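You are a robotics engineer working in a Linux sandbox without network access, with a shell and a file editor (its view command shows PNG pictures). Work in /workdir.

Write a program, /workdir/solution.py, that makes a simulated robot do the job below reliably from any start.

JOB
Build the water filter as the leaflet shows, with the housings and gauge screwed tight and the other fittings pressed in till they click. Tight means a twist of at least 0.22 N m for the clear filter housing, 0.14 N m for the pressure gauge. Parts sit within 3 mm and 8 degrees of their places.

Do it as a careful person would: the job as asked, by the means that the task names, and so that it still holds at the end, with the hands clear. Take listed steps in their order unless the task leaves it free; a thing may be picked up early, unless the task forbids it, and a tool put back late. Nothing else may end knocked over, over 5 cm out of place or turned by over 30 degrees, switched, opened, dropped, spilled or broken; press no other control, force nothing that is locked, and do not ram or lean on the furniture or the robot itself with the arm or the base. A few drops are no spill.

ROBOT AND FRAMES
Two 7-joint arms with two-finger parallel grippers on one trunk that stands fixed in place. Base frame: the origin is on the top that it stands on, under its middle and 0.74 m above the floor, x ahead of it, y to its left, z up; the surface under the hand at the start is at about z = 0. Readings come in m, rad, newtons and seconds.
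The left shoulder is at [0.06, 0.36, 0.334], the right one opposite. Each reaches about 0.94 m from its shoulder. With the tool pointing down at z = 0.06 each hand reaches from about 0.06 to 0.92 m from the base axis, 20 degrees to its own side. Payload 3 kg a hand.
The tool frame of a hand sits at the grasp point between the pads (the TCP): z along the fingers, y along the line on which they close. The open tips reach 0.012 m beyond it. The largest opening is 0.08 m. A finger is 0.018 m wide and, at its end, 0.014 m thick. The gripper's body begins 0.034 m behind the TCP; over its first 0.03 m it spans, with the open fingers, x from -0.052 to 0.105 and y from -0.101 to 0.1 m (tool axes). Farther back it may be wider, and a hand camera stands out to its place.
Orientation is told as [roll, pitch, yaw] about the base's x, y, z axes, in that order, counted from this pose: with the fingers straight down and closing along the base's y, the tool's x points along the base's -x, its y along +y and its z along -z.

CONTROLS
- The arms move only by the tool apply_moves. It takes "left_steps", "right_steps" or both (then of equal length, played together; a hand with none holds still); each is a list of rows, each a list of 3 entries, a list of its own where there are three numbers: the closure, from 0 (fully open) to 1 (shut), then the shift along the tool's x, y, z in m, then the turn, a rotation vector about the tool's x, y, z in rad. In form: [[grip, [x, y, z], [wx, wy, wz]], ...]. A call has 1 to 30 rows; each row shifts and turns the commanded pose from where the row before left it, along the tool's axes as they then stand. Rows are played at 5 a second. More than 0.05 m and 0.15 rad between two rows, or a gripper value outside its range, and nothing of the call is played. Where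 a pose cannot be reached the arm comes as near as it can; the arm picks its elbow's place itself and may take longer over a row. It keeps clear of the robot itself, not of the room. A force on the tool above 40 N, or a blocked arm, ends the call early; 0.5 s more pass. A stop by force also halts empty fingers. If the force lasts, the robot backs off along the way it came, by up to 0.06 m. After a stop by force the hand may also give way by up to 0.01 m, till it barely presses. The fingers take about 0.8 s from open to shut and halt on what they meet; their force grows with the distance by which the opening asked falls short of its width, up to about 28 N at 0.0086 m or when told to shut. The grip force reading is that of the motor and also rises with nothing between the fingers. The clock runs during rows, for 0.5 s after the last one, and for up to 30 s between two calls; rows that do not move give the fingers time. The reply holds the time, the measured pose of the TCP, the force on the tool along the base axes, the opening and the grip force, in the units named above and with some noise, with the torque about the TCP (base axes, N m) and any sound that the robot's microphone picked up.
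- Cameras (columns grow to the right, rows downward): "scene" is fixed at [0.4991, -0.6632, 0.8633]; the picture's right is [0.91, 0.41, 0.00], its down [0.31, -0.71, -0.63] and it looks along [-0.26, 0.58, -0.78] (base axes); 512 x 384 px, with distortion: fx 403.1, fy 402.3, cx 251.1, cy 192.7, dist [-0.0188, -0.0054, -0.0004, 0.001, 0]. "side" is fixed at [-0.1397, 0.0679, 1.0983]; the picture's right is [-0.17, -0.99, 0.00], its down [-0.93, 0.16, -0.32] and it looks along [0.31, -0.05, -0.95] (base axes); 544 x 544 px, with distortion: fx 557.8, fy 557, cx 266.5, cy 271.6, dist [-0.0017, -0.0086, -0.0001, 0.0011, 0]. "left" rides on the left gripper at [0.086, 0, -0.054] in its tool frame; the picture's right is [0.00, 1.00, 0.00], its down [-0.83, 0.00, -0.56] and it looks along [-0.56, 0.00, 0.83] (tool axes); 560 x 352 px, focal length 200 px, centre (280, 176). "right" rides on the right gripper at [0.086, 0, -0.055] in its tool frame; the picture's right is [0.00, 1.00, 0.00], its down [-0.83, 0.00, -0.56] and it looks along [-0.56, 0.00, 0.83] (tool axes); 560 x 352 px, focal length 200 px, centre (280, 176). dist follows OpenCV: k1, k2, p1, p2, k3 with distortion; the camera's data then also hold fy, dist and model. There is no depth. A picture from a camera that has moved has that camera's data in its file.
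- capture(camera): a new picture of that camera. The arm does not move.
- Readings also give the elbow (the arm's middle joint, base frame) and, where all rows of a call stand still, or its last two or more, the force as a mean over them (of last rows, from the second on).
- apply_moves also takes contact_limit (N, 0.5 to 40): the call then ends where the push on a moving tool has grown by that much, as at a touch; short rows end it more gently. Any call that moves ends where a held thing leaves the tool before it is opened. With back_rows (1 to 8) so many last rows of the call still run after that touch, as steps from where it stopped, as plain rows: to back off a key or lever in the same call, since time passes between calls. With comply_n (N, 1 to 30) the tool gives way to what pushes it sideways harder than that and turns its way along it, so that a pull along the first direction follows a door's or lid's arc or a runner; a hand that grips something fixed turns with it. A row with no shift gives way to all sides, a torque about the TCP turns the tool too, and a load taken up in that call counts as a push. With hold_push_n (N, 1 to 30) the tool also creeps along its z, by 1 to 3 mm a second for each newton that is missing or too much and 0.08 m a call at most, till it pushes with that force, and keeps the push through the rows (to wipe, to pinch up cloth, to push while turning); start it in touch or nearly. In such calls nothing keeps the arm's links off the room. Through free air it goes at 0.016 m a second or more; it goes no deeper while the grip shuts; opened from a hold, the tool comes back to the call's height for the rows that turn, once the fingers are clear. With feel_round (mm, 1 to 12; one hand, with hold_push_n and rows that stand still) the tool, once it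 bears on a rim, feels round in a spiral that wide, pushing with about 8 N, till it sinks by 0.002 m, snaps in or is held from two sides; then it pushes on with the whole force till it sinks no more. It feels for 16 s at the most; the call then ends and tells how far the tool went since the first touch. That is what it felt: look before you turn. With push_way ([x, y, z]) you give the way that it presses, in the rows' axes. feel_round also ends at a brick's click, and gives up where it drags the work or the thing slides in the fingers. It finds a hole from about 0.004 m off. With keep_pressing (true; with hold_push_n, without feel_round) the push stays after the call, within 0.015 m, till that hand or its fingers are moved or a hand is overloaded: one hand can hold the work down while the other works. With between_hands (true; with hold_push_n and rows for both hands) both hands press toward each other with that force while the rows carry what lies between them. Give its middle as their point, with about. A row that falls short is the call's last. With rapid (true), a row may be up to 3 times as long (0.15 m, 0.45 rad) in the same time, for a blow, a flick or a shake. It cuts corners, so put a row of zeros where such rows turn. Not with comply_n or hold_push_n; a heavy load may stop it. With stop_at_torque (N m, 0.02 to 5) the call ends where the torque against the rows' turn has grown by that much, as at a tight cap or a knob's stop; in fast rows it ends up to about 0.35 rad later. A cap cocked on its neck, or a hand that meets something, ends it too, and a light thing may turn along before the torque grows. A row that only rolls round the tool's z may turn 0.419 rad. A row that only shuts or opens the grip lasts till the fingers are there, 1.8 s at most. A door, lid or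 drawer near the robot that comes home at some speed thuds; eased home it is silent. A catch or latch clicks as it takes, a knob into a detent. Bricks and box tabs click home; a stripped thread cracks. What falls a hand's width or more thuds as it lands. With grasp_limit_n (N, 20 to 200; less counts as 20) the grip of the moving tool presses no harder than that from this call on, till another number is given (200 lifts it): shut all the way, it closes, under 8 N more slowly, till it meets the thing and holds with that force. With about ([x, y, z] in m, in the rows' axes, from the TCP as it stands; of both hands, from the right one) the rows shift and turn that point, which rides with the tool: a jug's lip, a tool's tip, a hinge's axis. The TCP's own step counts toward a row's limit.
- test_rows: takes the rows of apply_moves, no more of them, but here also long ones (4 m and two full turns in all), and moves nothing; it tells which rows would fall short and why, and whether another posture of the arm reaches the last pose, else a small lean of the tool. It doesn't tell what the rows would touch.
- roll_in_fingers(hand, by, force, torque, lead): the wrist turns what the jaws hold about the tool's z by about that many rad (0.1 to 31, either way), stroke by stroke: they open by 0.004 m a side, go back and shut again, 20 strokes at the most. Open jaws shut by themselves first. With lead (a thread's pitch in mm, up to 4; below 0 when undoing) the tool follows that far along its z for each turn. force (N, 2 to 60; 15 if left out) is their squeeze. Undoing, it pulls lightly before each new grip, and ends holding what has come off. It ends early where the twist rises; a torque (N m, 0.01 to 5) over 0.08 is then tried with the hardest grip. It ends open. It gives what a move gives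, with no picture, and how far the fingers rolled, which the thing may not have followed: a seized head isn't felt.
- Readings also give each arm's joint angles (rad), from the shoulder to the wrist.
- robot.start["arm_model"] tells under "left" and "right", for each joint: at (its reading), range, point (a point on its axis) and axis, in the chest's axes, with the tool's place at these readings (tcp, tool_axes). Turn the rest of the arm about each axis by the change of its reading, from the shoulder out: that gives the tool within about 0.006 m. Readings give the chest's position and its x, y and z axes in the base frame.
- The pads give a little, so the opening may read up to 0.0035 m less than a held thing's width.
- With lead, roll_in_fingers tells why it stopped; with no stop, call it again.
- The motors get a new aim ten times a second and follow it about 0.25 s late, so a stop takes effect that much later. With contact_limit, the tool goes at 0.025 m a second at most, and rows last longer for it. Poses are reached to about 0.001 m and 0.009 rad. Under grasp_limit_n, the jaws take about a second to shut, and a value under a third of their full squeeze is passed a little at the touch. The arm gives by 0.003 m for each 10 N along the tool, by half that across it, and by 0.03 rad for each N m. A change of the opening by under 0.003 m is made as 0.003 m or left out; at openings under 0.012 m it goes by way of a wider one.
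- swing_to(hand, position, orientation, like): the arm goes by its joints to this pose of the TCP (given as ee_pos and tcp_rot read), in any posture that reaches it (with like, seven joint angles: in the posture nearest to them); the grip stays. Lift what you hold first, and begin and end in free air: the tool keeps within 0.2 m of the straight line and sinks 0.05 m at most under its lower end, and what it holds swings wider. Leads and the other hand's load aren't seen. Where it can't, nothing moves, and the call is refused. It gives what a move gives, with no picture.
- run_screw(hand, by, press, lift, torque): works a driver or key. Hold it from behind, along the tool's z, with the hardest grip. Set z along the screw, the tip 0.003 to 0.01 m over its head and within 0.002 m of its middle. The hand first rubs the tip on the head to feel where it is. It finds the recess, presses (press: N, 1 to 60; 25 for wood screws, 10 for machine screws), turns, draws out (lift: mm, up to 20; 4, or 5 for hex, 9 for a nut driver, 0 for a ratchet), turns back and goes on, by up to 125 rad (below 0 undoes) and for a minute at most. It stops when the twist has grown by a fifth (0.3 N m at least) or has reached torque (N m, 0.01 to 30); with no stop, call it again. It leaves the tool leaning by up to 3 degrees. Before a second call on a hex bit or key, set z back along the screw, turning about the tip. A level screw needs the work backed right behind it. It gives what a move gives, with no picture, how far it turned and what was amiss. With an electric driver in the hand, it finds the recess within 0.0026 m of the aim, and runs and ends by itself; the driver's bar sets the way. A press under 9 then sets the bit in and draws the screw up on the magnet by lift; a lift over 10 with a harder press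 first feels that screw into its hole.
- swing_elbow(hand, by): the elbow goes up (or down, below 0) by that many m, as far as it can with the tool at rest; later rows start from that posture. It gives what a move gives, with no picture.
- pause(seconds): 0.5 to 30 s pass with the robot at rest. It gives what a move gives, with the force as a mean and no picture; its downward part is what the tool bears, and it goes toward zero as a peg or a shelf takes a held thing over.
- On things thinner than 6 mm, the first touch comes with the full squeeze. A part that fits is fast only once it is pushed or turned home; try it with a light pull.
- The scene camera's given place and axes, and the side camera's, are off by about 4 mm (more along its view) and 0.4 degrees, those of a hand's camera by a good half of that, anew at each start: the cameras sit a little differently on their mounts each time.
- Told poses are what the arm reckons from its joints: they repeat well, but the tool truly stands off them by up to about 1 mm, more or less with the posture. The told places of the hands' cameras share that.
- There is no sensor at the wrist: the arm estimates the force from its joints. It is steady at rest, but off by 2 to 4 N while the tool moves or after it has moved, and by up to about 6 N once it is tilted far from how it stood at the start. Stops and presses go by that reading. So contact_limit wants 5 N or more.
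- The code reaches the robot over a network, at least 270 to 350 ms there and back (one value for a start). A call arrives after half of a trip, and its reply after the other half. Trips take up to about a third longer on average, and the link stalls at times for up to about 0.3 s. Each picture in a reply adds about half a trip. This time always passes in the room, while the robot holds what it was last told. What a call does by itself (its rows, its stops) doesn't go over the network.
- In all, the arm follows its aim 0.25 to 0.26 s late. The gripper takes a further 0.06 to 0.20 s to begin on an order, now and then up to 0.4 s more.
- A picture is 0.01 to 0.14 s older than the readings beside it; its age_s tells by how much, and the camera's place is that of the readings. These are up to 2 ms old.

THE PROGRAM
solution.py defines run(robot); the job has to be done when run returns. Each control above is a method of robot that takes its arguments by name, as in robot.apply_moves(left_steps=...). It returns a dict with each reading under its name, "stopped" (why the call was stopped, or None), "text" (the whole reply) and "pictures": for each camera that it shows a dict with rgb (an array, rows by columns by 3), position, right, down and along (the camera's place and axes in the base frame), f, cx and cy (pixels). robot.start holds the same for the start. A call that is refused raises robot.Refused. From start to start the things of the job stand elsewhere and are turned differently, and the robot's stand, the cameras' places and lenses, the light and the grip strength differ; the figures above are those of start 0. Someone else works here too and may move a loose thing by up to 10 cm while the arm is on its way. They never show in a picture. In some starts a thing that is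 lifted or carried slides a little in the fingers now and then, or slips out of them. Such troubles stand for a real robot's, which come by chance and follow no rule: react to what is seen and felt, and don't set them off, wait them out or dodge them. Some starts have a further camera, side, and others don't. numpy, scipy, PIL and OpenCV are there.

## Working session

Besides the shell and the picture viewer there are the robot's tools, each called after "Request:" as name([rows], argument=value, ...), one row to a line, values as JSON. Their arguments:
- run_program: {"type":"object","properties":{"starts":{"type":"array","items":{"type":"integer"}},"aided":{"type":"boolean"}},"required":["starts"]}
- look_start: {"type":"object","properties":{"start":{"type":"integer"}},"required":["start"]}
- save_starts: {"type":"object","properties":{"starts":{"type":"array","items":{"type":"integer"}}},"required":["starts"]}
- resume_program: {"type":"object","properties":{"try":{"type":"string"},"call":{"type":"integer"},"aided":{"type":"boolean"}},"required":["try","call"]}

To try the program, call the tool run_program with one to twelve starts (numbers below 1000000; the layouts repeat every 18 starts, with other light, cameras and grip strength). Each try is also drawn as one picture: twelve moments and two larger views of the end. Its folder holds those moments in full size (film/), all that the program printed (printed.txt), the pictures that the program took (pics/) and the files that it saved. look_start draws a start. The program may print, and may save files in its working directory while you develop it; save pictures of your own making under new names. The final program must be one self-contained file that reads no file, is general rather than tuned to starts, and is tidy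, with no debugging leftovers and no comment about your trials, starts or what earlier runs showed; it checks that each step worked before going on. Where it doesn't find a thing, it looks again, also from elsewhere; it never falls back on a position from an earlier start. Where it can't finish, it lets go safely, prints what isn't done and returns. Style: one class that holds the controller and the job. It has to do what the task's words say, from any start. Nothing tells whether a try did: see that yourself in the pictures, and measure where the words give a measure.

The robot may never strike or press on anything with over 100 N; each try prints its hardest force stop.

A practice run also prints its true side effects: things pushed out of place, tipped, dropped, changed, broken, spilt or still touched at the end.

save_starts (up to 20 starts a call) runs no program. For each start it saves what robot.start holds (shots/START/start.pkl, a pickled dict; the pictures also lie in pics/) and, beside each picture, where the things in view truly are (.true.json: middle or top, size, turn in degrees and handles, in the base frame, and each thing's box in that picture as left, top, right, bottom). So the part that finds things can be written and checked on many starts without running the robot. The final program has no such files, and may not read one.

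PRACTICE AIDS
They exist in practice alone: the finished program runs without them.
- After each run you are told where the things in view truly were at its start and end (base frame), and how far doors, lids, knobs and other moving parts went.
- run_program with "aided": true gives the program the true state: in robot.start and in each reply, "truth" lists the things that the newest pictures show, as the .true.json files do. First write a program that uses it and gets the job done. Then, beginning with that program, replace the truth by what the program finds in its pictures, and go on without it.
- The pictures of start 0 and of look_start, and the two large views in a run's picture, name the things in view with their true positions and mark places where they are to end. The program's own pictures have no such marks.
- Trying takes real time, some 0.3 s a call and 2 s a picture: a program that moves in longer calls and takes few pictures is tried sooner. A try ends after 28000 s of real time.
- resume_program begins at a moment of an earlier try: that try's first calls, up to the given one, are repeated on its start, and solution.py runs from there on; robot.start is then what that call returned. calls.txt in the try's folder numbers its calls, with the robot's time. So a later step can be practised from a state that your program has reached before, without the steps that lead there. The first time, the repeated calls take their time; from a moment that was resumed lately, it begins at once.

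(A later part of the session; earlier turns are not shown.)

View /tmp/p.png

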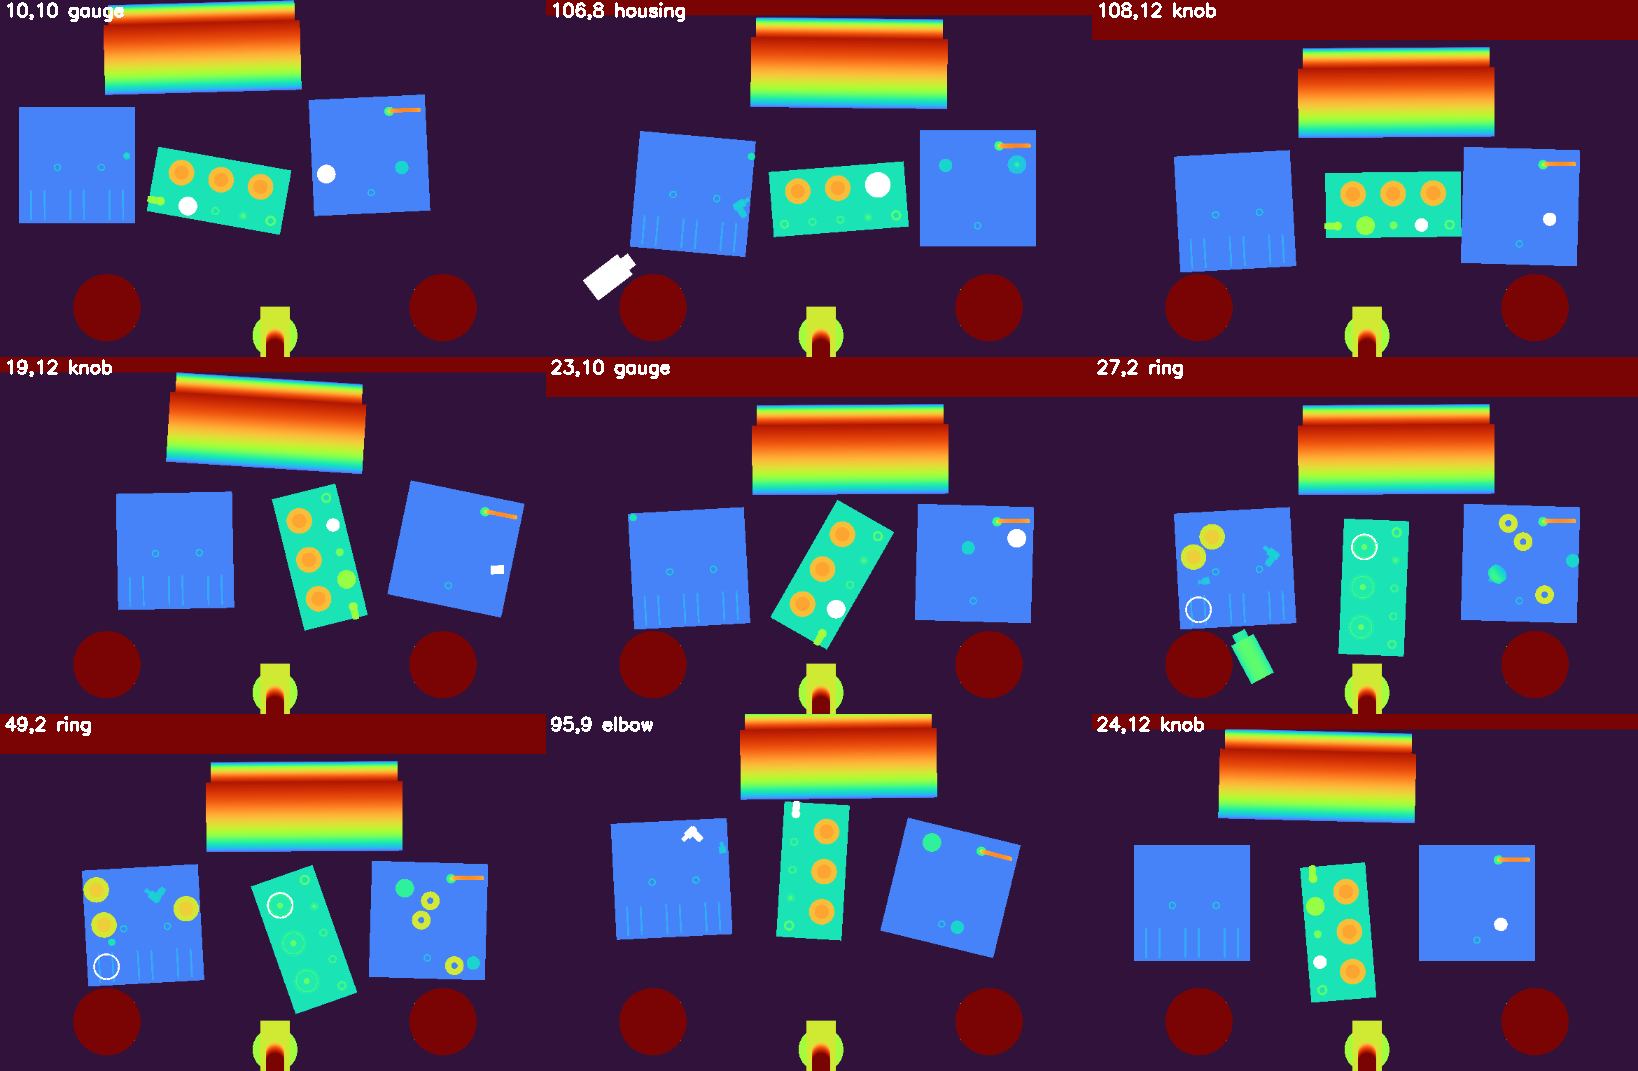

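```bash
cd /workdir; ls; ls runs | tail -15; wc -l src/*; ls runs/027_start197 runs/027_start197/*| head -80
```

```text
__pycache__
pics
runs
shots
solution.py
src
start0
tools
view
026_start185
026_start186
026_start187
026_start188
026_start189
027_start190
027_start191
027_start192
027_start193
027_start194
027_start195
027_start196
027_start197
027_start198
027_start199
   268 src/10_geometry.py
   103 src/20_models.py
    93 src/30_vision.py
    83 src/32_colour.py
   430 src/34_search.py
    96 src/36_track.py
   115 src/40_arm.py
   435 src/42_plan.py
   147 src/44_ways.py
   717 src/60_builder.py
    74 src/90_dev.py
  2561 total
runs/027_start197/calls.txt
runs/027_start197/film.png
runs/027_start197/printed.txt
runs/027_start197/solution.py

runs/027_start197:
calls.txt
film
film.png
pics
printed.txt
solution.py

runs/027_start197/film:
00_0s.png
01_40s.png
02_94s.png
03_122s.png
04_174s.png
05_248s.png
06_349s.png
07_494s.png
08_690s.png
09_808s.png
10_946s.png
11_1060s.png

runs/027_start197/pics:
000_left.json
000_left.png
000_right.json
000_right.png
000_scene.json
000_scene.png
000_side.json
000_side.png
007_left.json
007_left.png
010_left.json
010_left.png
012_left.json
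012_left.png
015_left.json
015_left.png
017_left.json
017_left.png
020_left.json
020_left.png
022_right.json
022_right.png
025_right.json
025_right.png
027_right.json
027_right.png
030_right.json
030_right.png
032_right.json
032_right.png
035_right.json
035_right.png
040_left.json
040_left.png
043_left.json
043_left.png
050_left.json
050_left.png
053_left.json
053_left.png
058_left.json
058_left.png
064_left.json
064_left.png
066_left.json
066_left.png
074_left.json
074_left.png
076_left.json
076_left.png
081_left.json
081_left.png
```

```bash
cd /workdir; cat src/60_builder.py
```

```text
# ---------------------------------------------------------------- the job

# Heights on the base, in mm, at which a part enters its place, at which the hand leaves it, and at which it ends.
HEIGHTS = {"ring": (55, 55, 34), **{colour: (56, 37, 37) for colour in COLLARS}, "housing": (129, 45.4, 38),
           "elbow": (47.7, 35.7, 35.7), "gauge": (45.5, 40, 36.3), "stopper": (45.5, 35, 35),
           "knob": (52.5, 40.5, 40.5), "spout": (53.5, 35.5, 35.5)}
LEAFLET_ORDER = ([("ring", place) for place in COLLARS.values()] + list(COLLARS.items())
                 + [("housing", place) for place in COLLARS.values()] + list(PORTS.items()))
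PUSH_FITS = ("elbow", "stopper", "knob", "spout")
TIGHT_TWIST = {"housing": 0.22, "gauge": 0.14}
PROOF_TURN = {"housing": 0.04, "gauge": 0.055}
THREAD_RUN = 3 * 2 * math.pi
GREY_BOARD_PARTS = ("housing", "ring", "stopper", "elbow")
SEARCH_ORDER = ("blue board", "grey board", "leaflet", *["housing"] * 3, *["ring"] * 3, "green", "black", "cream",
                "stopper", "knob", "gauge", "elbow", "spout")
# Eye, heading and dip of the left camera for the first look round; the right one mirrors them.
SURVEY = (((0.30, 0.02, 0.31), -20, 80), ((0.30, 0.12, 0.29), -90, 70), ((0.33, 0.20, 0.33), 0, 85),
          ((0.29, 0.34, 0.33), 0, 80), ((0.42, 0.47, 0.33), 0, 85), ((0.40, 0.52, 0.33), -80, 75))
TABLE = ((0.12, -0.6), (0.66, 0.62))
TABLE_SPOTS = [np.array([x, y, 0.03]) for x in (0.22, 0.46) for y in (-0.5, -0.25, 0, 0.25, 0.5)]
ARM_STIFFNESS = 3000
THINNEST = 0.0008
PECKS = [0.75 * MM * math.sqrt(k + 1) * level(2.4 * k) for k in range(1, 21)]


def closure_for(opening):
    return round(float(np.clip(1 - opening / 0.08, 0, 1)), 3)


class FilterBuilder:
    """Builds the water filter. Whatever goes amiss raises a RuntimeError, and the step is planned anew."""

    def __init__(self, robot):
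        self.robot, self.state, self.clicks, self.tries_in_hand = robot, robot.start, 0, 0
        self.dice = np.random.default_rng(0)
        chest = frame(self.state["chest position"], np.transpose(self.state["chest axes"]))
        self.arms = [Record(name=name, side=side, chain=make_chain(self.state["arm_model"][name], chest), failures=[],
                            mount=Record(error=np.eye(4), doubt=8), closure=0.0, stance=None, part=None, jammed=False)
                     for name, side in (("left", 1), ("right", -1))]
        for arm, other in (self.arms, self.arms[::-1]):
            arm.aim, arm.other, arm.idle_twin = self.tool(arm), other, arm_thing(other.chain, PARKED)
        self.things, self.missing, self.found_last = [make_thing("robot", np.eye(4))], [], None
        self.base, self.walls = None, make_thing("walls", frame((0.63, 0.63, 0)))
        self.steps = [Record(kind=kind, place=place, part=None, run=0.0, stops=0, done=False)
                      for kind, place in LEAFLET_ORDER]

    # ........................................................... readings

    def read(self, arm, name):
        return np.array(self.state[f"{arm.name}_{name}"], float)

    def tool(self, arm):
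        return frame(self.read(arm, "ee_pos"), Rotation.from_euler("xyz", self.read(arm, "tcp_rot")).as_matrix() @ DOWN)

    def bearing(self, arm):
        return self.read(arm, "contact_force")[2]

    def note(self, arm, reply, may_stop=False):
        """Takes in the reply to a move and keeps the commanded pose in step. Tells whether the move was stopped."""
        before, self.state = self.tool(arm), reply
        heard = [line for line in reply["text"].splitlines() if line.startswith("heard")]
        self.clicks += any("snap" in line or "click" in line for line in heard)
        tool, short = self.tool(arm), "out of reach" in reply["text"]
        arm.jammed = short and not arm.jammed
        if reply["stopped"] or short:
            arm.aim = tool
        elif pose_gap(before, tool)[0] > 0.02 and length(self.read(arm, "contact_force")) < 6:
            arm.aim = halfway(arm.aim, tool)
        if arm.part and self.read(arm, "opening") < 0.15 * arm.grip.width:
            part, arm.part = arm.part, None
            part.pose = frame(tool[:3, 3] * (1, 1, 0))
            self.missing.append(part)
            raise RuntimeError(f"the {part.kind} slipped out of the fingers")
        if short or reply["stopped"] and not may_stop:
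            raise self.failure(arm, "the arm did not get through")
        return bool(reply["stopped"])

    def failure(self, arm, why):
        """The error to raise where a stance has not worked; later plans avoid that stance."""
        arm.failures += [arm.stance.tool] if arm.stance else []
        return RuntimeError(why)

    # ............................................................. motion

    def play(self, arm, poses, **options):
        """Moves through poses and openings of the fingers, one a row. Tells whether one of the options stopped it."""
        for first in range(0, len(poses), 30):
            rows = []
            for pose in poses[first:first + 30]:
                if np.ndim(pose) == 0:
                    arm.closure, pose = closure_for(pose), arm.aim
                change = inverse(arm.aim) @ pose
                shift, spin = change[:3, 3].round(4), turn_vector(change).round(3)
                arm.aim = arm.aim @ frame(shift, turn(spin))
                rows.append([arm.closure, shift.tolist(), spin.tolist()])
            reply = self.robot.apply_moves(**{f"{arm.name}_steps": rows}, **options)
            if self.note(arm, reply, may_stop=bool(set(options) - {"rapid"})):
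                return True
        return False

    def glide(self, arm, goal, step=0.045, **options):
        return self.play(arm, between(arm.aim, goal, step), **options)

    def lower(self, arm, goal, height, left=np.inf):
        """Comes straight down to the goal from a height, unless it is stopped twice with as much left. Gives that."""
        top = shifted(goal, height * Z)
        clear = shifted(arm.aim, max(0, top[2, 3] - arm.aim[2, 3]) * Z)
        poses = between(arm.aim, clear) + between(clear, top) + between(top, goal, 0.003 if height < 0.04 else 0.004)
        while self.play(arm, poses, contact_limit=8) and arm.aim[2, 3] - goal[2, 3] < left - 0.001:
            left, poses = arm.aim[2, 3] - goal[2, 3], between(arm.aim, goal, 0.003)
            if left < 0.001:
                break
        return self.tool(arm)[2, 3] - goal[2, 3]

    def relax(self, arm):
        """Takes the push off whatever the hand bears on."""
        if self.bearing(arm) > 7:
            self.glide(arm, shifted(arm.aim, (self.bearing(arm) - 2) / ARM_STIFFNESS * Z))

    def set_fingers(self, arm, opening):
        if closure_for(opening) != arm.closure or self.read(arm, "opening") < opening - 0.003:
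            self.play(arm, [opening])
        return float(self.read(arm, "opening"))

    def swing(self, arm, rung):
        """Goes by the joints to a pose and posture, or by rows along the same way."""
        start = self.read(arm, "joint angles")
        if length(start - rung.posture) > 0.2:
            try:
                reply = self.robot.swing_to(hand=arm.name, position=rung.tool[:3, 3].tolist(),
                                            orientation=roll_pitch_yaw(rung.tool[:3, :3] @ DOWN),
                                            like=rung.posture.tolist())
                arm.aim = rung.tool
                return self.note(arm, reply)
            except self.robot.Refused:
                pass
        tools = [arm.aim, *joint_frames(arm.chain, joint_line(start, rung.posture, 0.08))[1:-1, 7], rung.tool]
        return self.play(arm, [pose for a, b in zip(tools, tools[1:]) for pose in between(a, b)])

    def travel(self, stance, alone=True):
        """Takes a hand over everything to somewhere straight above a stance, with the other arm out of the way."""
        arm = stance.arm
        if alone:
            self.park(arm.other)
        if arm.closure == 1 and not arm.part:
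            self.set_fingers(arm, self.read(arm, "opening") + 0.012)
        if arm.jammed:
            away = min((arm.aim[:3, 3] - each.chain.shoulder for each in self.arms), key=length)
            self.glide(arm, shifted(arm.aim, 0.015 * level(azimuth_of(away)) + 0.005 * Z))
        opening = self.read(arm, "opening") if arm.part else stance.opening
        arm.stance, points = stance, [HAND_POINTS, finger_points(opening)]
        if arm.part:
            points.append(local(arm.grip.pose, probes(arm.part.kind).hull))
        start = Record(tool=arm.aim, posture=self.read(arm, "joint angles"))
        idle = arm_thing(arm.other.chain, self.read(arm.other, "joint angles"))
        way = plan_way(self.scene(), arm.chain, start, stance, np.vstack(points), idle, self.dice)
        if way.cost == np.inf:
            raise self.failure(arm, "there is no free way for the arm")
        if way.rungs[0].tool[2, 3] > arm.aim[2, 3]:
            self.glide(arm, way.rungs[0].tool)
        if not arm.part:
            self.set_fingers(arm, opening)
        for rung in way.rungs[1:]:
            self.swing(arm, rung)

    def park(self, arm):
        if length(self.read(arm, "joint angles") - PARKED) > 0.25:
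            tool = joint_frames(arm.chain, PARKED)[0, 7]
            self.travel(Record(arm=arm, tool=tool, posture=PARKED, opening=0.08 * (1 - arm.closure)), alone=False)
            self.sink_to(arm, tool)

    def sink_to(self, arm, tool):
        """Comes down through free air to a pose, if that lies much lower. Tells whether it did."""
        higher = arm.aim[2, 3] > tool[2, 3] + 0.01
        if higher:
            self.glide(arm, tool)
        return higher

    # ............................................................. seeing

    def others(self, *things):
        return [other for other in self.things if all(other is not thing for thing in things)]

    def scene(self, *without, arms=None, thorough=False):
        things = self.others(*without) + [self.walls]
        return Record(arms=arms or [arm for arm in self.arms if not arm.part], things=things, thorough=thorough,
                      maps=relief(things + [make_thing("berth", np.eye(4))]))

    def snapshot(self, arm):
        picture = self.robot.capture(camera=arm.name)["pictures"][arm.name]
        return picture, arm.mount, self.tool(arm), float(self.read(arm, "opening"))

    def look(self, arm):
        return read_view(*self.snapshot(arm))

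    def survey(self, again):
        """Looks over the whole table with both cameras, finds how they sit on the hands, and finds the things."""
        shots = []
        for arm in self.arms:
            self.glide(arm, frame((*arm.aim[:2, 3], 0.37), DOWN))
            self.glide(arm, frame((0.38, 0.05 + 0.35 * arm.side, 0.34), DOWN))
        for arm, (eye, heading, dip) in itertools.product(self.arms, SURVEY):
            eye = np.multiply(eye, (1, arm.side, 1)) + bool(again) * self.dice.uniform(0, 0.02, 3)
            self.glide(arm, lookout(eye, heading * arm.side, dip))
            shots.append(self.snapshot(arm))
        views, mounts = [read_view(*shot) for shot in shots], [arm.mount for arm in self.arms]
        self.things, self.missing = self.things[:1], []
        base = search("base", views, (0.1, -0.3), (0.6, 0.3), self.things, self.dice)
        if not base or base.score < 0.45:
            raise RuntimeError("the base is not to be seen")
        refine([(view, base) for view in views], (6, 5, 4, 3, 2, 2, 1.5, 1), mounts)
        refine([pad_sighting(view) for view in views], (3, 2, 1.5, 1, 1, 0.7), mounts)
        for mount in mounts:
            mount.doubt = 3
        views.clear()
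        views += [read_view(*shot) for shot in shots]
        self.things.append(settle("base", base.pose[None], views, self.things, self.dice))
        left = 0.4 + table_edge(views[3:6], np.array([0.55, 0.4, 0]), Y, 0.35)
        self.walls.pose = frame((0.45 + table_edge(views[3:6], np.array([0.45, left - 0.17, 0]), X, 0.15), left, 0))
        for kind in SEARCH_ORDER:
            self.find_first(kind, views, again)
        self.base = self.things[1]

    def find_first(self, kind, views, again):
        """Finds a thing in the survey's views: a part round its own board first, then anywhere."""
        tray = "grey board" if kind in GREY_BOARD_PARTS else "blue board"
        boards = [thing.pose for thing in self.things if thing.kind == tray and kind not in FURNITURE]
        areas = [(board[:2, 3] - 0.2, board[:2, 3] + 0.2) for board in boards] + [TABLE]
        hints, best = likely_poses(kind, self.things, self.dice), Record(score=0)
        for tries, area in zip((6, 12), areas):
            found = best.score < 0.8 and search(kind, views, *area, self.things, self.dice, hints, tries)
            best = found if found and found.score > best.score else best
        if best.score > 0.75 - 0.1 * again * (kind in FURNITURE):
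            self.things.append(best)
            best.pose = best.pose if kind in FURNITURE else at_rest(kind, best.pose, self.things)
        elif kind in FURNITURE:
            raise RuntimeError(f"the {kind} is not to be seen")
        else:
            self.missing.append(best if best.score else make_thing(kind, boards[0]))

    def lose(self, thing):
        """The error to raise where a thing is not where it was; it is looked for before anything else is done."""
        self.things = self.others(thing)
        self.missing.append(thing)
        if self.step_of(thing):
            self.step_of(thing).part = None
        return RuntimeError(f"the {thing.kind} is not where it was")

    def look_round(self, place, count, dips=(56, 78), distance=0.28):
        """Views of a place on the table from several sides."""
        stances, views = lookouts(self.scene(), place, dips, distance), []
        for _ in range(count * bool(stances)):
            arm = stances[0].arm
            now = self.read(arm, "joint angles")
            best = min(stances, key=lambda stance: stance.cost + 0.5 * length(stance.posture - now))
            self.travel(best)
            self.sink_to(arm, best.tool)
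            views.append(self.look(arm))
            for stance in stances:
                stance.cost += 6 * math.exp(-(2.15 * length(stance.eye - best.eye) / distance) ** 2)
        return views

    def find_holder(self, thing, views, hints):
        """The base or a board at its old pose or near one of the hints, judged with whatever sits on it."""
        was, found = thing.pose, []
        screens = [other for other in self.things if not self.step_of(other)]
        for pose in (settle(thing.kind, np.array(hints), views, screens, self.dice).pose, was):
            self.move_to(thing, pose)
            found.append(refit(thing.kind, pose, views, leeway((0.005, 0.005, 0), 0.03 * Z), self.things, WIDE_SPREADS))
        best = max(found, key=lambda seen: seen.fit)
        return Record(pose=best.pose, score=best.fit / 0.6)

    def find_part(self, kind, views, place, hints):
        """A part as the views show it round a place, or None. A doubtful find gets a closer look."""
< truncated lines 277-436 >
...ok tells whether the part is in already and has only slid down in the fingers.
        """
        view, kind = self.look(arm), arm.part.kind
        held, left = view.tool @ inverse(arm.grip.pose), view.tool[2, 3] - tool[2, 3]
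        stuck, sunk = (refit(kind, shifted(held, -drop * Z), [view], leeway(0.001, 0.02), self.things)
                       for drop in (0, left - slack + 0.003))
        if left < 0.035 and sunk.score > stuck.score + 0.08:
            return shifted(tool, (held[2, 3] - sunk.pose[2, 3]) * Z)
        for aside in PECKS:
            left = self.lower(arm, shifted(tool, aside), left + 0.003, left)
            if left < slack:
                return shifted(tool, aside)
        return tool

    def insert(self, arm, tool, depth, click):
        """Lowers the held part into its place and tells whether that worked; if not, it is drawn out again.

        A part that is to click is pressed home. Where no click is heard, a light pull shows whether it is fast.
        """
        def left():
            return self.tool(arm)[2, 3] - tool[2, 3]

        clicks, slack = self.clicks, 0.0065 if click else min(0.004, 0.55 * depth)
        if self.lower(arm, tool, depth + 0.007) > slack and depth:
            if arm.grip.pose[2, 3] > 0.055:
                tool = self.peck_for_hole(arm, tool, slack)
            if left() > slack:
                tool = self.feel_for_hole(arm, tool, 26 if click else 9)
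        if click and self.clicks == clicks and left() < slack:
            self.relax(arm)
            self.glide(arm, shifted(tool, -0.013 * Z), 0.001, contact_limit=27)
        self.relax(arm)
        if self.clicks > clicks if click else -0.005 < left() < slack or not depth:
            return True
        fast = click and left() < 0.002 and self.glide(arm, shifted(arm.aim, 0.007 * Z), 0.001, contact_limit=9)
        if not fast:
            self.glide(arm, shifted(tool, max(depth + 0.01, left() + 0.005) * Z), 0.006)
        return fast

    def put(self, stance, step):
        """Sets the held part down at a stance; if that is its seat, makes sure how it sits there."""
        arm, part = stance.arm, stance.arm.part
        holders = [thing for thing in self.things if thing.kind in ("base", *SOCKETS)]
        holder = min(holders, key=lambda thing: room_round([thing], stance.part[None, :3, 3], 0.1)[0])
        holder = holder if stance.depth or stance.final else None
        goal, click = self.line_up(stance, holder), stance.final and part.kind in PUSH_FITS
        if not self.insert(arm, goal @ arm.grip.pose, stance.depth, click):
            if holder and holder is not self.base:
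                self.lose(holder)
            arm.grip.wobble = min(3.5 * arm.grip.wobble, 0.15)
            raise self.failure(arm, f"the {part.kind} did not go in")
        part.pose = self.seated_pose(step) if stance.final else self.tool(arm) @ inverse(arm.grip.pose)
        if click:
            step.part, step.done = part, True
        self.let_go(arm, stance.opening)
        if part.kind == "ring" and self.set_fingers(arm, 0) > THINNEST:
            arm.part, self.things = part, self.others(part)
            raise self.failure(arm, "the ring clings to the fingers")
        if stance.final and not click:
            self.check_seat(arm, part, step)

    def set_down_here(self, arm):
        """Lowers the held part till it bears on whatever is below, and lets go."""
        self.lower(arm, shifted(arm.aim, -arm.aim[2, 3] * Z), arm.aim[2, 3])
        self.relax(arm)
        arm.part.pose = self.tool(arm) @ inverse(arm.grip.pose)
        self.let_go(arm, arm.grip.width + 0.016)

    def let_go(self, arm, opening):
        self.things.append(arm.part)
        arm.part, back = None, arm.aim @ frame(-arm.grip.back * Z)
        self.play(arm, [opening, *between(arm.aim, back, 0.014), *between(back, shifted(back, 0.04 * Z), 0.014)])

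    def check_seat(self, arm, part, step):
        """Looks how a part sits in its place."""
        view = self.look(arm)
        self.track(self.base, view)
        seat, others = self.seated_pose(step), self.others(part)
        if part.kind == "ring":
            down, hung = refit_ring(seat, [view], others)
            if abs(down.score - hung.score) < 0.2:
                down, hung = refit_ring(seat, [view] + self.look_round(seat[:3, 3], 1, (50,)), others)
            seen = hung if hung.score > down.score else down
        else:
            seen = refit(part.kind, seat, [view], leeway(0.001, 0.02), others)
        part.pose = seen.pose
        if (seen.match if part.kind == "ring" else seen.fit) < 0.45:
            raise self.lose(part)

    def come_to_poke(self, stance):
        self.travel(stance)
        self.sink_to(stance.arm, shifted(stance.tool, 0.03 * Z))

    def push_ring_down(self, ring, step):
        """Presses the high side of a ring off the top of its collar with the fingertips."""
        outward = -level(azimuth_of(ring.pose[:3, 2] * ring.pose[2, 2]))
        stance = plan_poke(self.scene(ring, thorough=True), self.seat(step, 2)[:3, 3] + 0.025 * (outward + Z), outward)
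        if not stance:
            raise RuntimeError("there is no room to press the ring down")
        arm = stance.arm
        self.come_to_poke(stance)
        tool = self.track(self.base, self.look(arm)) @ stance.tool
        self.glide(arm, shifted(tool, 0.003 * Z))
        self.glide(arm, shifted(tool, -0.013 * Z), 0.0015, contact_limit=24)
        self.glide(arm, shifted(tool, 0.05 * Z), 0.02)
        self.check_seat(arm, ring, step)

    def nudge(self, part, limit):
        """Pushes a part a little with the fingertips to where it is easier to take, if that costs under the limit."""
        push = plan_push(self.scene(part, thorough=True), part, self.dice)
        if push.cost < limit:
            arm, error = push.arm, RuntimeError(f"there is no room to push the {part.kind}")
            self.come_to_poke(push)
            if self.lower(arm, push.tool, 0.03) < 0.002:
                self.glide(arm, shifted(arm.aim, push.shift), 0.004, contact_limit=12)
                part.pose, error = push.result, self.lose(part)
            back = shifted(arm.aim, -0.012 * unit(push.shift))
            self.play(arm, between(arm.aim, back) + between(back, shifted(back, 0.05 * Z), 0.02))
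            arm.failures.append(push.tool)
            raise error

    def turned_since(self, arm, posture):
        """The angle by which the hand has turned clockwise since the arm had a posture."""
        tools = joint_frames(arm.chain, joint_line(posture, self.read(arm, "joint angles"), 0.3))[:, 7]
        return -np.sum(wrap(np.diff(np.arctan2(tools[:, 1, 1], tools[:, 0, 1]))))

    def turn_on(self, step, stroke):
        """Turns a gripped part by one stroke. If it stops on the way, lets go and gives the twist that it stood."""
        arm, axis, start = stroke.arm, step.part.pose[:3, 3], self.read(stroke.arm, "joint angles")
        lead = (HEIGHTS[step.kind][1] - HEIGHTS[step.kind][2]) * MM / THREAD_RUN
        pose, stopped = shifted(self.tool(arm), -0.001 * Z), False
        try:
            free = min(stroke.sweep, THREAD_RUN - 0.5 - step.run)
            if free > 0.1:
                poses = helix(pose, axis, -free, lead * free, stroke.pace)
                stopped, pose = self.play(arm, poses, stop_at_torque=0.8, rapid=stroke.rapid), arm.aim
            rest = stroke.sweep - self.turned_since(arm, start)
            if rest > 0.1:
                stopped = self.play(arm, helix(pose, axis, -rest, lead * rest, 0.06), stop_at_torque=0.5)
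        finally:
            step.run += self.turned_since(arm, start)
            self.move_to(step.part, step.part.pose)
        if not stopped:
            return 0
        self.play(arm, [turned(arm.aim, turn(-PROOF_TURN[step.kind] * Z), axis)] * 3)
        twist = self.read(arm, "moment")[2]
        self.set_fingers(arm, stroke.opening)
        return twist - self.read(arm, "moment")[2]

    def screw(self, step):
        """Turns a housing or the gauge down its thread, stroke by stroke, till the twist shows that it is tight."""
        part = step.part
        for thorough in (False, True):
            stroke = plan_stroke(self.scene(part, thorough=thorough), part.kind, self.seat(step, 2))
            if stroke.cost < 30:
                break
        if stroke.cost == np.inf:
            raise RuntimeError(f"there is no room to turn the {part.kind}")
        arm, stroke.tool = stroke.arm, part.pose @ inverse(self.seat(step, 2)) @ stroke.tool
        stroke.rapid, stroke.pace = (True, 0.3) if stroke.tool[2, 2] < -0.99 else (False, 0.135)
        self.approach(part, stroke)
        start = self.read(arm, "joint angles")
        for _ in range(3 + int((max(THREAD_RUN - step.run, 0) + 3) / stroke.sweep)):
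            self.close_on(part, stroke)
            if self.turn_on(step, stroke) > TIGHT_TWIST[part.kind] + 0.15:
                step.stops += 1
                step.done = step.run > 0.95 * THREAD_RUN or step.stops == 3
                break
            sink = arm.aim[2, 3] - (part.pose @ stroke.grip.pose)[2, 3]
            lifted = shifted(arm.aim, 0.003 * Z)
            back = helix(lifted, part.pose[:3, 3], self.turned_since(arm, start), sink, stroke.pace)
            self.play(arm, [stroke.opening, lifted, *back, *[shifted(back[-1], -0.003 * Z)] * 2, 0], rapid=stroke.rapid)
        if not step.done:
            self.lose(part)
            raise self.failure(arm, f"the {part.kind} does not get tight at the end of its thread")

    # ............................................................ the job

    def plan(self, part, goal, depth, detour, thorough):
        for arm in self.arms:
            if arm.part is part:
                held = {(arm.name, HELD): Record(arm=arm, grip=arm.grip, number=HELD, cost=0)}
                return plan_move(self.scene(arms=[arm], thorough=thorough), part, goal, depth, detour + 3, held)
        return plan_move(self.scene(part, thorough=thorough), part, goal, depth, detour)

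    def clearing_move(self, part):
        """The move that puts aside the neighbour which is most in the hand's way at a part, if one is."""
        def ease(*without):
            return hardship(self.scene(part, *without, thorough=True), part)

        near = [thing for thing in self.loose_parts(*HOLDS) if 0 < length(middle_of(thing) - middle_of(part)) < 0.25]
        worst = min(near, key=ease, default=None)
        return self.plan(worst, None, 0, 0, False) if worst and ease(worst) < ease() - 8 else Record(cost=np.inf)

    def choose_move(self, step, detour):
        """The easiest next move of a fitting part toward a step's seat, or failing that to somewhere else."""
        seat, depth = self.seat(step, 1), (HEIGHTS[step.kind][0] - HEIGHTS[step.kind][1]) * MM
        held = [arm.part for arm in self.arms if arm.part]
        goals = [(seat, False, 12), (seat, True, np.inf)] + [(shifted(seat, 0.005 * Z), True, np.inf)] * (not depth)
        for goal, thorough, enough in goals * (self.tries_in_hand < 6) + [(None, True, np.inf)]:
            best = min((self.plan(part, goal if part.kind == step.kind else None, depth, detour, thorough)
                        for part in held or self.loose_parts(step.kind)), key=lambda move: move.cost)
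            if best.cost < enough:
                break
        if not held and (best.cost == np.inf or best.take.cost > 25):
            if best.part is not self.found_last:
                raise self.lose(best.part)
            clearing = self.clearing_move(best.part)
            if clearing.cost < 20:
                return clearing
            rescue = plan_rescue(self.scene(best.part, thorough=True), best.part, self.dice)
            best = rescue if rescue.cost < best.cost else best
            self.nudge(best.part, best.cost - 5)
        if held and (best.cost == np.inf or self.tries_in_hand > 8):
            self.set_down_here(next(arm for arm in self.arms if arm.part))
            raise self.lose(held[0])
        if best.cost == np.inf:
            raise LookupError(f"there is no way to get the {step.kind} to its place")
        return best

    def advance(self, step, attempt):
        """Does the next thing that a step needs."""
        if not self.base:
            self.survey(attempt)
        while self.missing:
            self.find_again(self.missing[0])
        middle = carry(self.seat(step, 2), SHAPES[step.kind].middle)
        part = min(self.loose_parts(step.kind), key=lambda part: length(middle_of(part) - middle), default=None)
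        off = middle_of(part) - middle if part else np.ones(3)
        thread = (HEIGHTS[step.kind][1] - HEIGHTS[step.kind][2]) * MM * (step.kind in TIGHT_TWIST)
        if step.part:
            self.screw(step)
        elif length(off - np.clip(off[2], 0, thread) * Z) < 0.003 and step.kind not in PUSH_FITS:
            if thread and abs(off[2] - thread * (1 - step.run / THREAD_RUN)) > 0.0025:
                step.run = THREAD_RUN * np.clip(0.85 - off[2] / thread, 0, 0.85)
            step.part, step.done, part.pose = part, not thread, self.seated_pose(step)
        elif length(off[:2]) < 0.007 and step.kind == "ring":
            self.push_ring_down(part, step)
        else:
            self.tries_in_hand = self.tries_in_hand + 1 if any(arm.part for arm in self.arms) else 0
            step.run, move = 0.0, self.choose_move(step, 2 + 2 * attempt)
            if not move.take.arm.part:
                self.take(move.part, move.take)
            self.put(move.put, step)

    def complete(self, step):
        hitch = None
        for attempt in range(30):
            try:
                self.advance(step, attempt)
            except (RuntimeError, self.robot.Refused) as error:
                hitch = error
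            if step.done:
                return
        raise LookupError(hitch or f"the {step.kind} does not get to its place")

    def stand_clear(self, arm):
        """Sets down whatever a hand still holds and takes the arm away."""
        for attempt in range(4):
            try:
                if arm.part:
                    move = self.plan(arm.part, None, 0, 0, True)
                    if move.cost < np.inf and attempt < 2:
                        self.put(move.put, None)
                    else:
                        self.set_down_here(arm)
                return self.park(arm)
            except (RuntimeError, self.robot.Refused) as error:
                print(f"The {arm.name} arm is not clear yet: {error}.")

    def run(self):
        try:
            for step in self.steps:
                self.complete(step)
        except LookupError as reason:
            print(f"Not done: {', '.join(step.kind for step in self.steps if not step.done)} ({reason}).")
        for arm in self.arms:
            self.stand_clear(arm)


def run(robot):
    FilterBuilder(robot).run()
```

```bash
cd /workdir; sed -n 275,440p src/60_builder.py
```

```text
    def find_part(self, kind, views, place, hints):
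        """A part as the views show it round a place, or None. A doubtful find gets a closer look."""
        corner, others = self.walls.pose[:3, 3], self.things + [self.walls]
        area = np.clip([place - 0.2, place + 0.2], corner - TABLE_SIZE, corner)
        found = search(kind, views, *area, others, self.dice, hints + lying_poses(kind, views, *area, others))
        close = 0.55 < found.score < 0.9 and self.look_round(middle_of(found), 3, distance=0.14 + found.shape.reach)
        if close:
            views, area = close, (middle_of(found) - 0.05, middle_of(found) + 0.05)
            found = search(kind, views, *area, others, self.dice, [found.pose])
        return Record(pose=right_way_round(found, views), score=found.score)

    def find_again(self, thing):
        """Looks for a thing round where it was, then farther and farther away."""
        was, views, best = np.append(middle_of(thing)[:2], 0.03), [], Record(score=0)
        for count, place in enumerate([was] + sorted(TABLE_SPOTS, key=lambda spot: length(spot - was))):
            views += self.look_round(place, 2 if count else 3)
            moves = self.dice.normal(0, (0.07, 0.07, 0.3), (300, 3)) * self.dice.random((300, 1))
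            hints = [shifted(turned(thing.pose, turn(spin * Z), was), (x, y, 0)) for x, y, spin in [(0, 0, 0), *moves]]
            if views:
                found = (self.find_holder(thing, views, hints) if thing.kind in FURNITURE
                         else self.find_part(thing.kind, views, place, hints))
                best = found if found.score > best.score else best
            if best.score > 0.72 - 0.012 * count:
                self.missing, self.found_last = [other for other in self.missing if other is not thing], thing
                self.things.append(thing)
                self.move_to(thing, best.pose)
                self.check_neighbours(views[-3:], thing, middle_of(thing))
                return
        raise LookupError(f"the {thing.kind} is nowhere to be seen")

    def check_neighbours(self, views, target, place):
        """Makes sure that the loose parts round a place still are where they were, as far as they can be seen."""
        gone = []
        for thing in self.others(target):
            if thing.kind in HOLDS and not self.step_of(thing) and length((middle_of(thing) - place)[:2]) < 0.2:
                screens = self.others(thing) + [arm.part for arm in self.arms if arm.part]
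                hull = carry(thing.pose, probes(thing.kind).hull)
                clear = [view for view in views if in_sight(view, hull, screens).mean() > 0.7]
                if clear and refit(thing.kind, thing.pose, clear, leeway(0.002, 0.03), screens, (2, 1)).score < 0.4:
                    seen = refit_near(thing.kind, thing.pose, clear, RESTING_PLAY, screens)
                    self.move_to(thing, seen.pose)
                    gone += [self.lose(thing)] if seen.score < 0.7 else []
        if gone:
            raise gone[0]

    # ........................................................ bookkeeping

    def step_of(self, part):
        return next((step for step in self.steps if step.part is part), None)

    def loose_parts(self, *kinds):
        return [thing for thing in self.things if thing.kind in kinds and not self.step_of(thing)]

    def seat(self, step, stage):
        """The pose of a step's part as it enters (0), as the hand leaves it (1) or at its end (2), or in between."""
        height = np.interp(stage, (0, 1, 2), HEIGHTS[step.kind])
        return self.base.pose @ frame(np.array([*step.place, height]) * MM, turn((step.kind == "elbow") * math.pi * Z))

    def seated_pose(self, step):
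        return self.seat(step, 1 + step.run / THREAD_RUN if step.kind in TIGHT_TWIST else 2)

    def move_to(self, thing, pose):
        """Notes a thing's new pose; the parts that sit on the base go with it."""
        thing.pose = pose if thing.kind in FURNITURE else at_rest(thing.kind, pose, self.things)
        for step in self.steps:
            if step.part:
                step.part.pose = self.seated_pose(step)

    def track(self, thing, view):
        """Fits the base, or a board's sockets, to a close view. Gives the motion by which its pose was put right."""
        kind = f"{thing.kind} sockets" if thing.kind in SOCKETS else thing.kind
        screens = self.others(thing) + [arm.part for arm in self.arms if arm.part]
        flat = frame(thing.pose[:3, 3] * (1, 1, 0), thing.pose[:3, :3])
        play = leeway((0.003, 0.003, 0.0005), (0.02 if thing is self.base else 0.003) * Z)
        seen = refit_near(kind, flat, [view], play, screens, WIDE_SPREADS)
        if seen.shown < 135 if thing is self.base else seen.shown < 40 or 0.25 < seen.fit < 0.6:
            return np.eye(4)
        if seen.fit < 0.4:
            raise self.lose(thing)
        change = seen.pose @ inverse(thing.pose)
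        self.move_to(thing, seen.pose)
        return change

    # ........................................................... handling

    def approach(self, part, stance):
        """Brings the open fingers down round a part, as the camera shows it on the way. Gives the tool's goal."""
        arm, offset = stance.arm, inverse(part.pose) @ stance.tool
        self.travel(stance)
        views = [self.look(arm)]
        self.check_neighbours(views, part, middle_of(part))
        top = carry(part.pose, probes(part.kind).hull)[:, 2].max()
        hover = top + 0.012 - carry(stance.tool, FINGER_POINTS)[:, 2].min()
        for closer in (True, False):
            if self.step_of(part):
                self.track(self.base, views[-1])
            seen = refit_near(part.kind, part.pose, views, RESTING_PLAY, self.others(part))
            if seen.score < (0.5 if part is self.found_last or self.step_of(part) else 0.75):
                arm.failures += [stance.tool] * (part is self.found_last)
                raise self.lose(part)
            self.move_to(part, right_way_round(seen, views))
            tool = part.pose @ offset
            if np.any(np.greater(pose_gap(tool, stance.tool), (0.007, 0.15))):
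                raise RuntimeError(f"the {part.kind} has moved a little")
            if not (closer and self.sink_to(arm, shifted(tool, hover * Z))):
                break
            views.append(self.look(arm))
        if self.lower(arm, tool, arm.aim[2, 3] - tool[2, 3] - 0.003) > 0.003:
            self.glide(arm, shifted(tool, hover * Z))
            self.lose(part)
            raise self.failure(arm, f"the fingers met something beside the {part.kind}")
        self.relax(arm)
        return tool

    def close_on(self, part, stance):
        width = self.set_fingers(stance.arm, 0)
        if not max(stance.grip.width - 0.005, THINNEST) < width < stance.grip.width + 0.003:
            self.set_fingers(stance.arm, stance.opening)
            self.lose(part)
            raise self.failure(stance.arm, f"the fingers did not get the {part.kind}")

    def take(self, part, stance):
        arm = stance.arm
        tool = self.approach(part, stance)
        self.close_on(part, stance)
        miss = local(tool, self.read(arm, "ee_pos")) * (1, 0, 1)
        pose, steady = stance.grip.pose @ frame(miss), abs(part.pose[2, 2]) > 0.9999 and part.kind != "ring"
        down = -(pose if part.kind == "spout" else tool)[2, :3]
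        arm.grip = Record(**vars(stance.grip), first=pose, down=down, wobble=0.01 if steady else 0.03)
        arm.part, arm.grip.pose, self.things = part, pose, self.others(part)
        self.glide(arm, shifted(arm.aim, 0.024 * Z), 0.008)

    def line_up(self, stance, holder):
        """Holds the part just over where it goes, as the camera shows both. Gives the part's pose there."""
        arm, part, goal = stance.arm, stance.arm.part, stance.part
        self.travel(stance)
        for closer in (True, False):
            view = self.look(arm)
            part.pose = refit_held(part.kind, arm.grip, view, self.dice).pose
            arm.grip.pose = inverse(part.pose) @ view.tool
            if holder:
                goal = self.track(holder, view) @ goal
            if closer:
                self.check_neighbours([view], part, goal[:3, 3])
            tool = goal @ arm.grip.pose
            if np.any(np.greater(pose_gap(tool, stance.tool), (0.008, 0.1))):
                raise RuntimeError(f"the {part.kind} needs another stance")
            if not (closer and self.sink_to(arm, shifted(tool, (stance.depth + 0.014) * Z))):
                break
        return goal

    def feel_for_hole(self, arm, tool, force):
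        """Lets a short part slide round on the rim till it sinks in. Gives the tool's goal below that place."""
        self.relax(arm)
        self.play(arm, [arm.aim] * 5, hold_push_n=force, feel_round=4, push_way=(-arm.aim[2, :3]).tolist())
        arm.aim = shifted(self.tool(arm), -max(0, self.bearing(arm) - 3) / ARM_STIFFNESS * Z)
        return frame((*arm.aim[:2, 3], tool[2, 3]), tool[:3, :3])

    def peck_for_hole(self, arm, tool, slack):
        """Tries places round about with a long part, lifting it in between. Gives the tool's goal where it sinks in.

        First a look tells whether the part is in already and has only slid down in the fingers.
        """
        view, kind = self.look(arm), arm.part.kind
        held, left = view.tool @ inverse(arm.grip.pose), view.tool[2, 3] - tool[2, 3]
        stuck, sunk = (refit(kind, shifted(held, -drop * Z), [view], leeway(0.001, 0.02), self.things)
```

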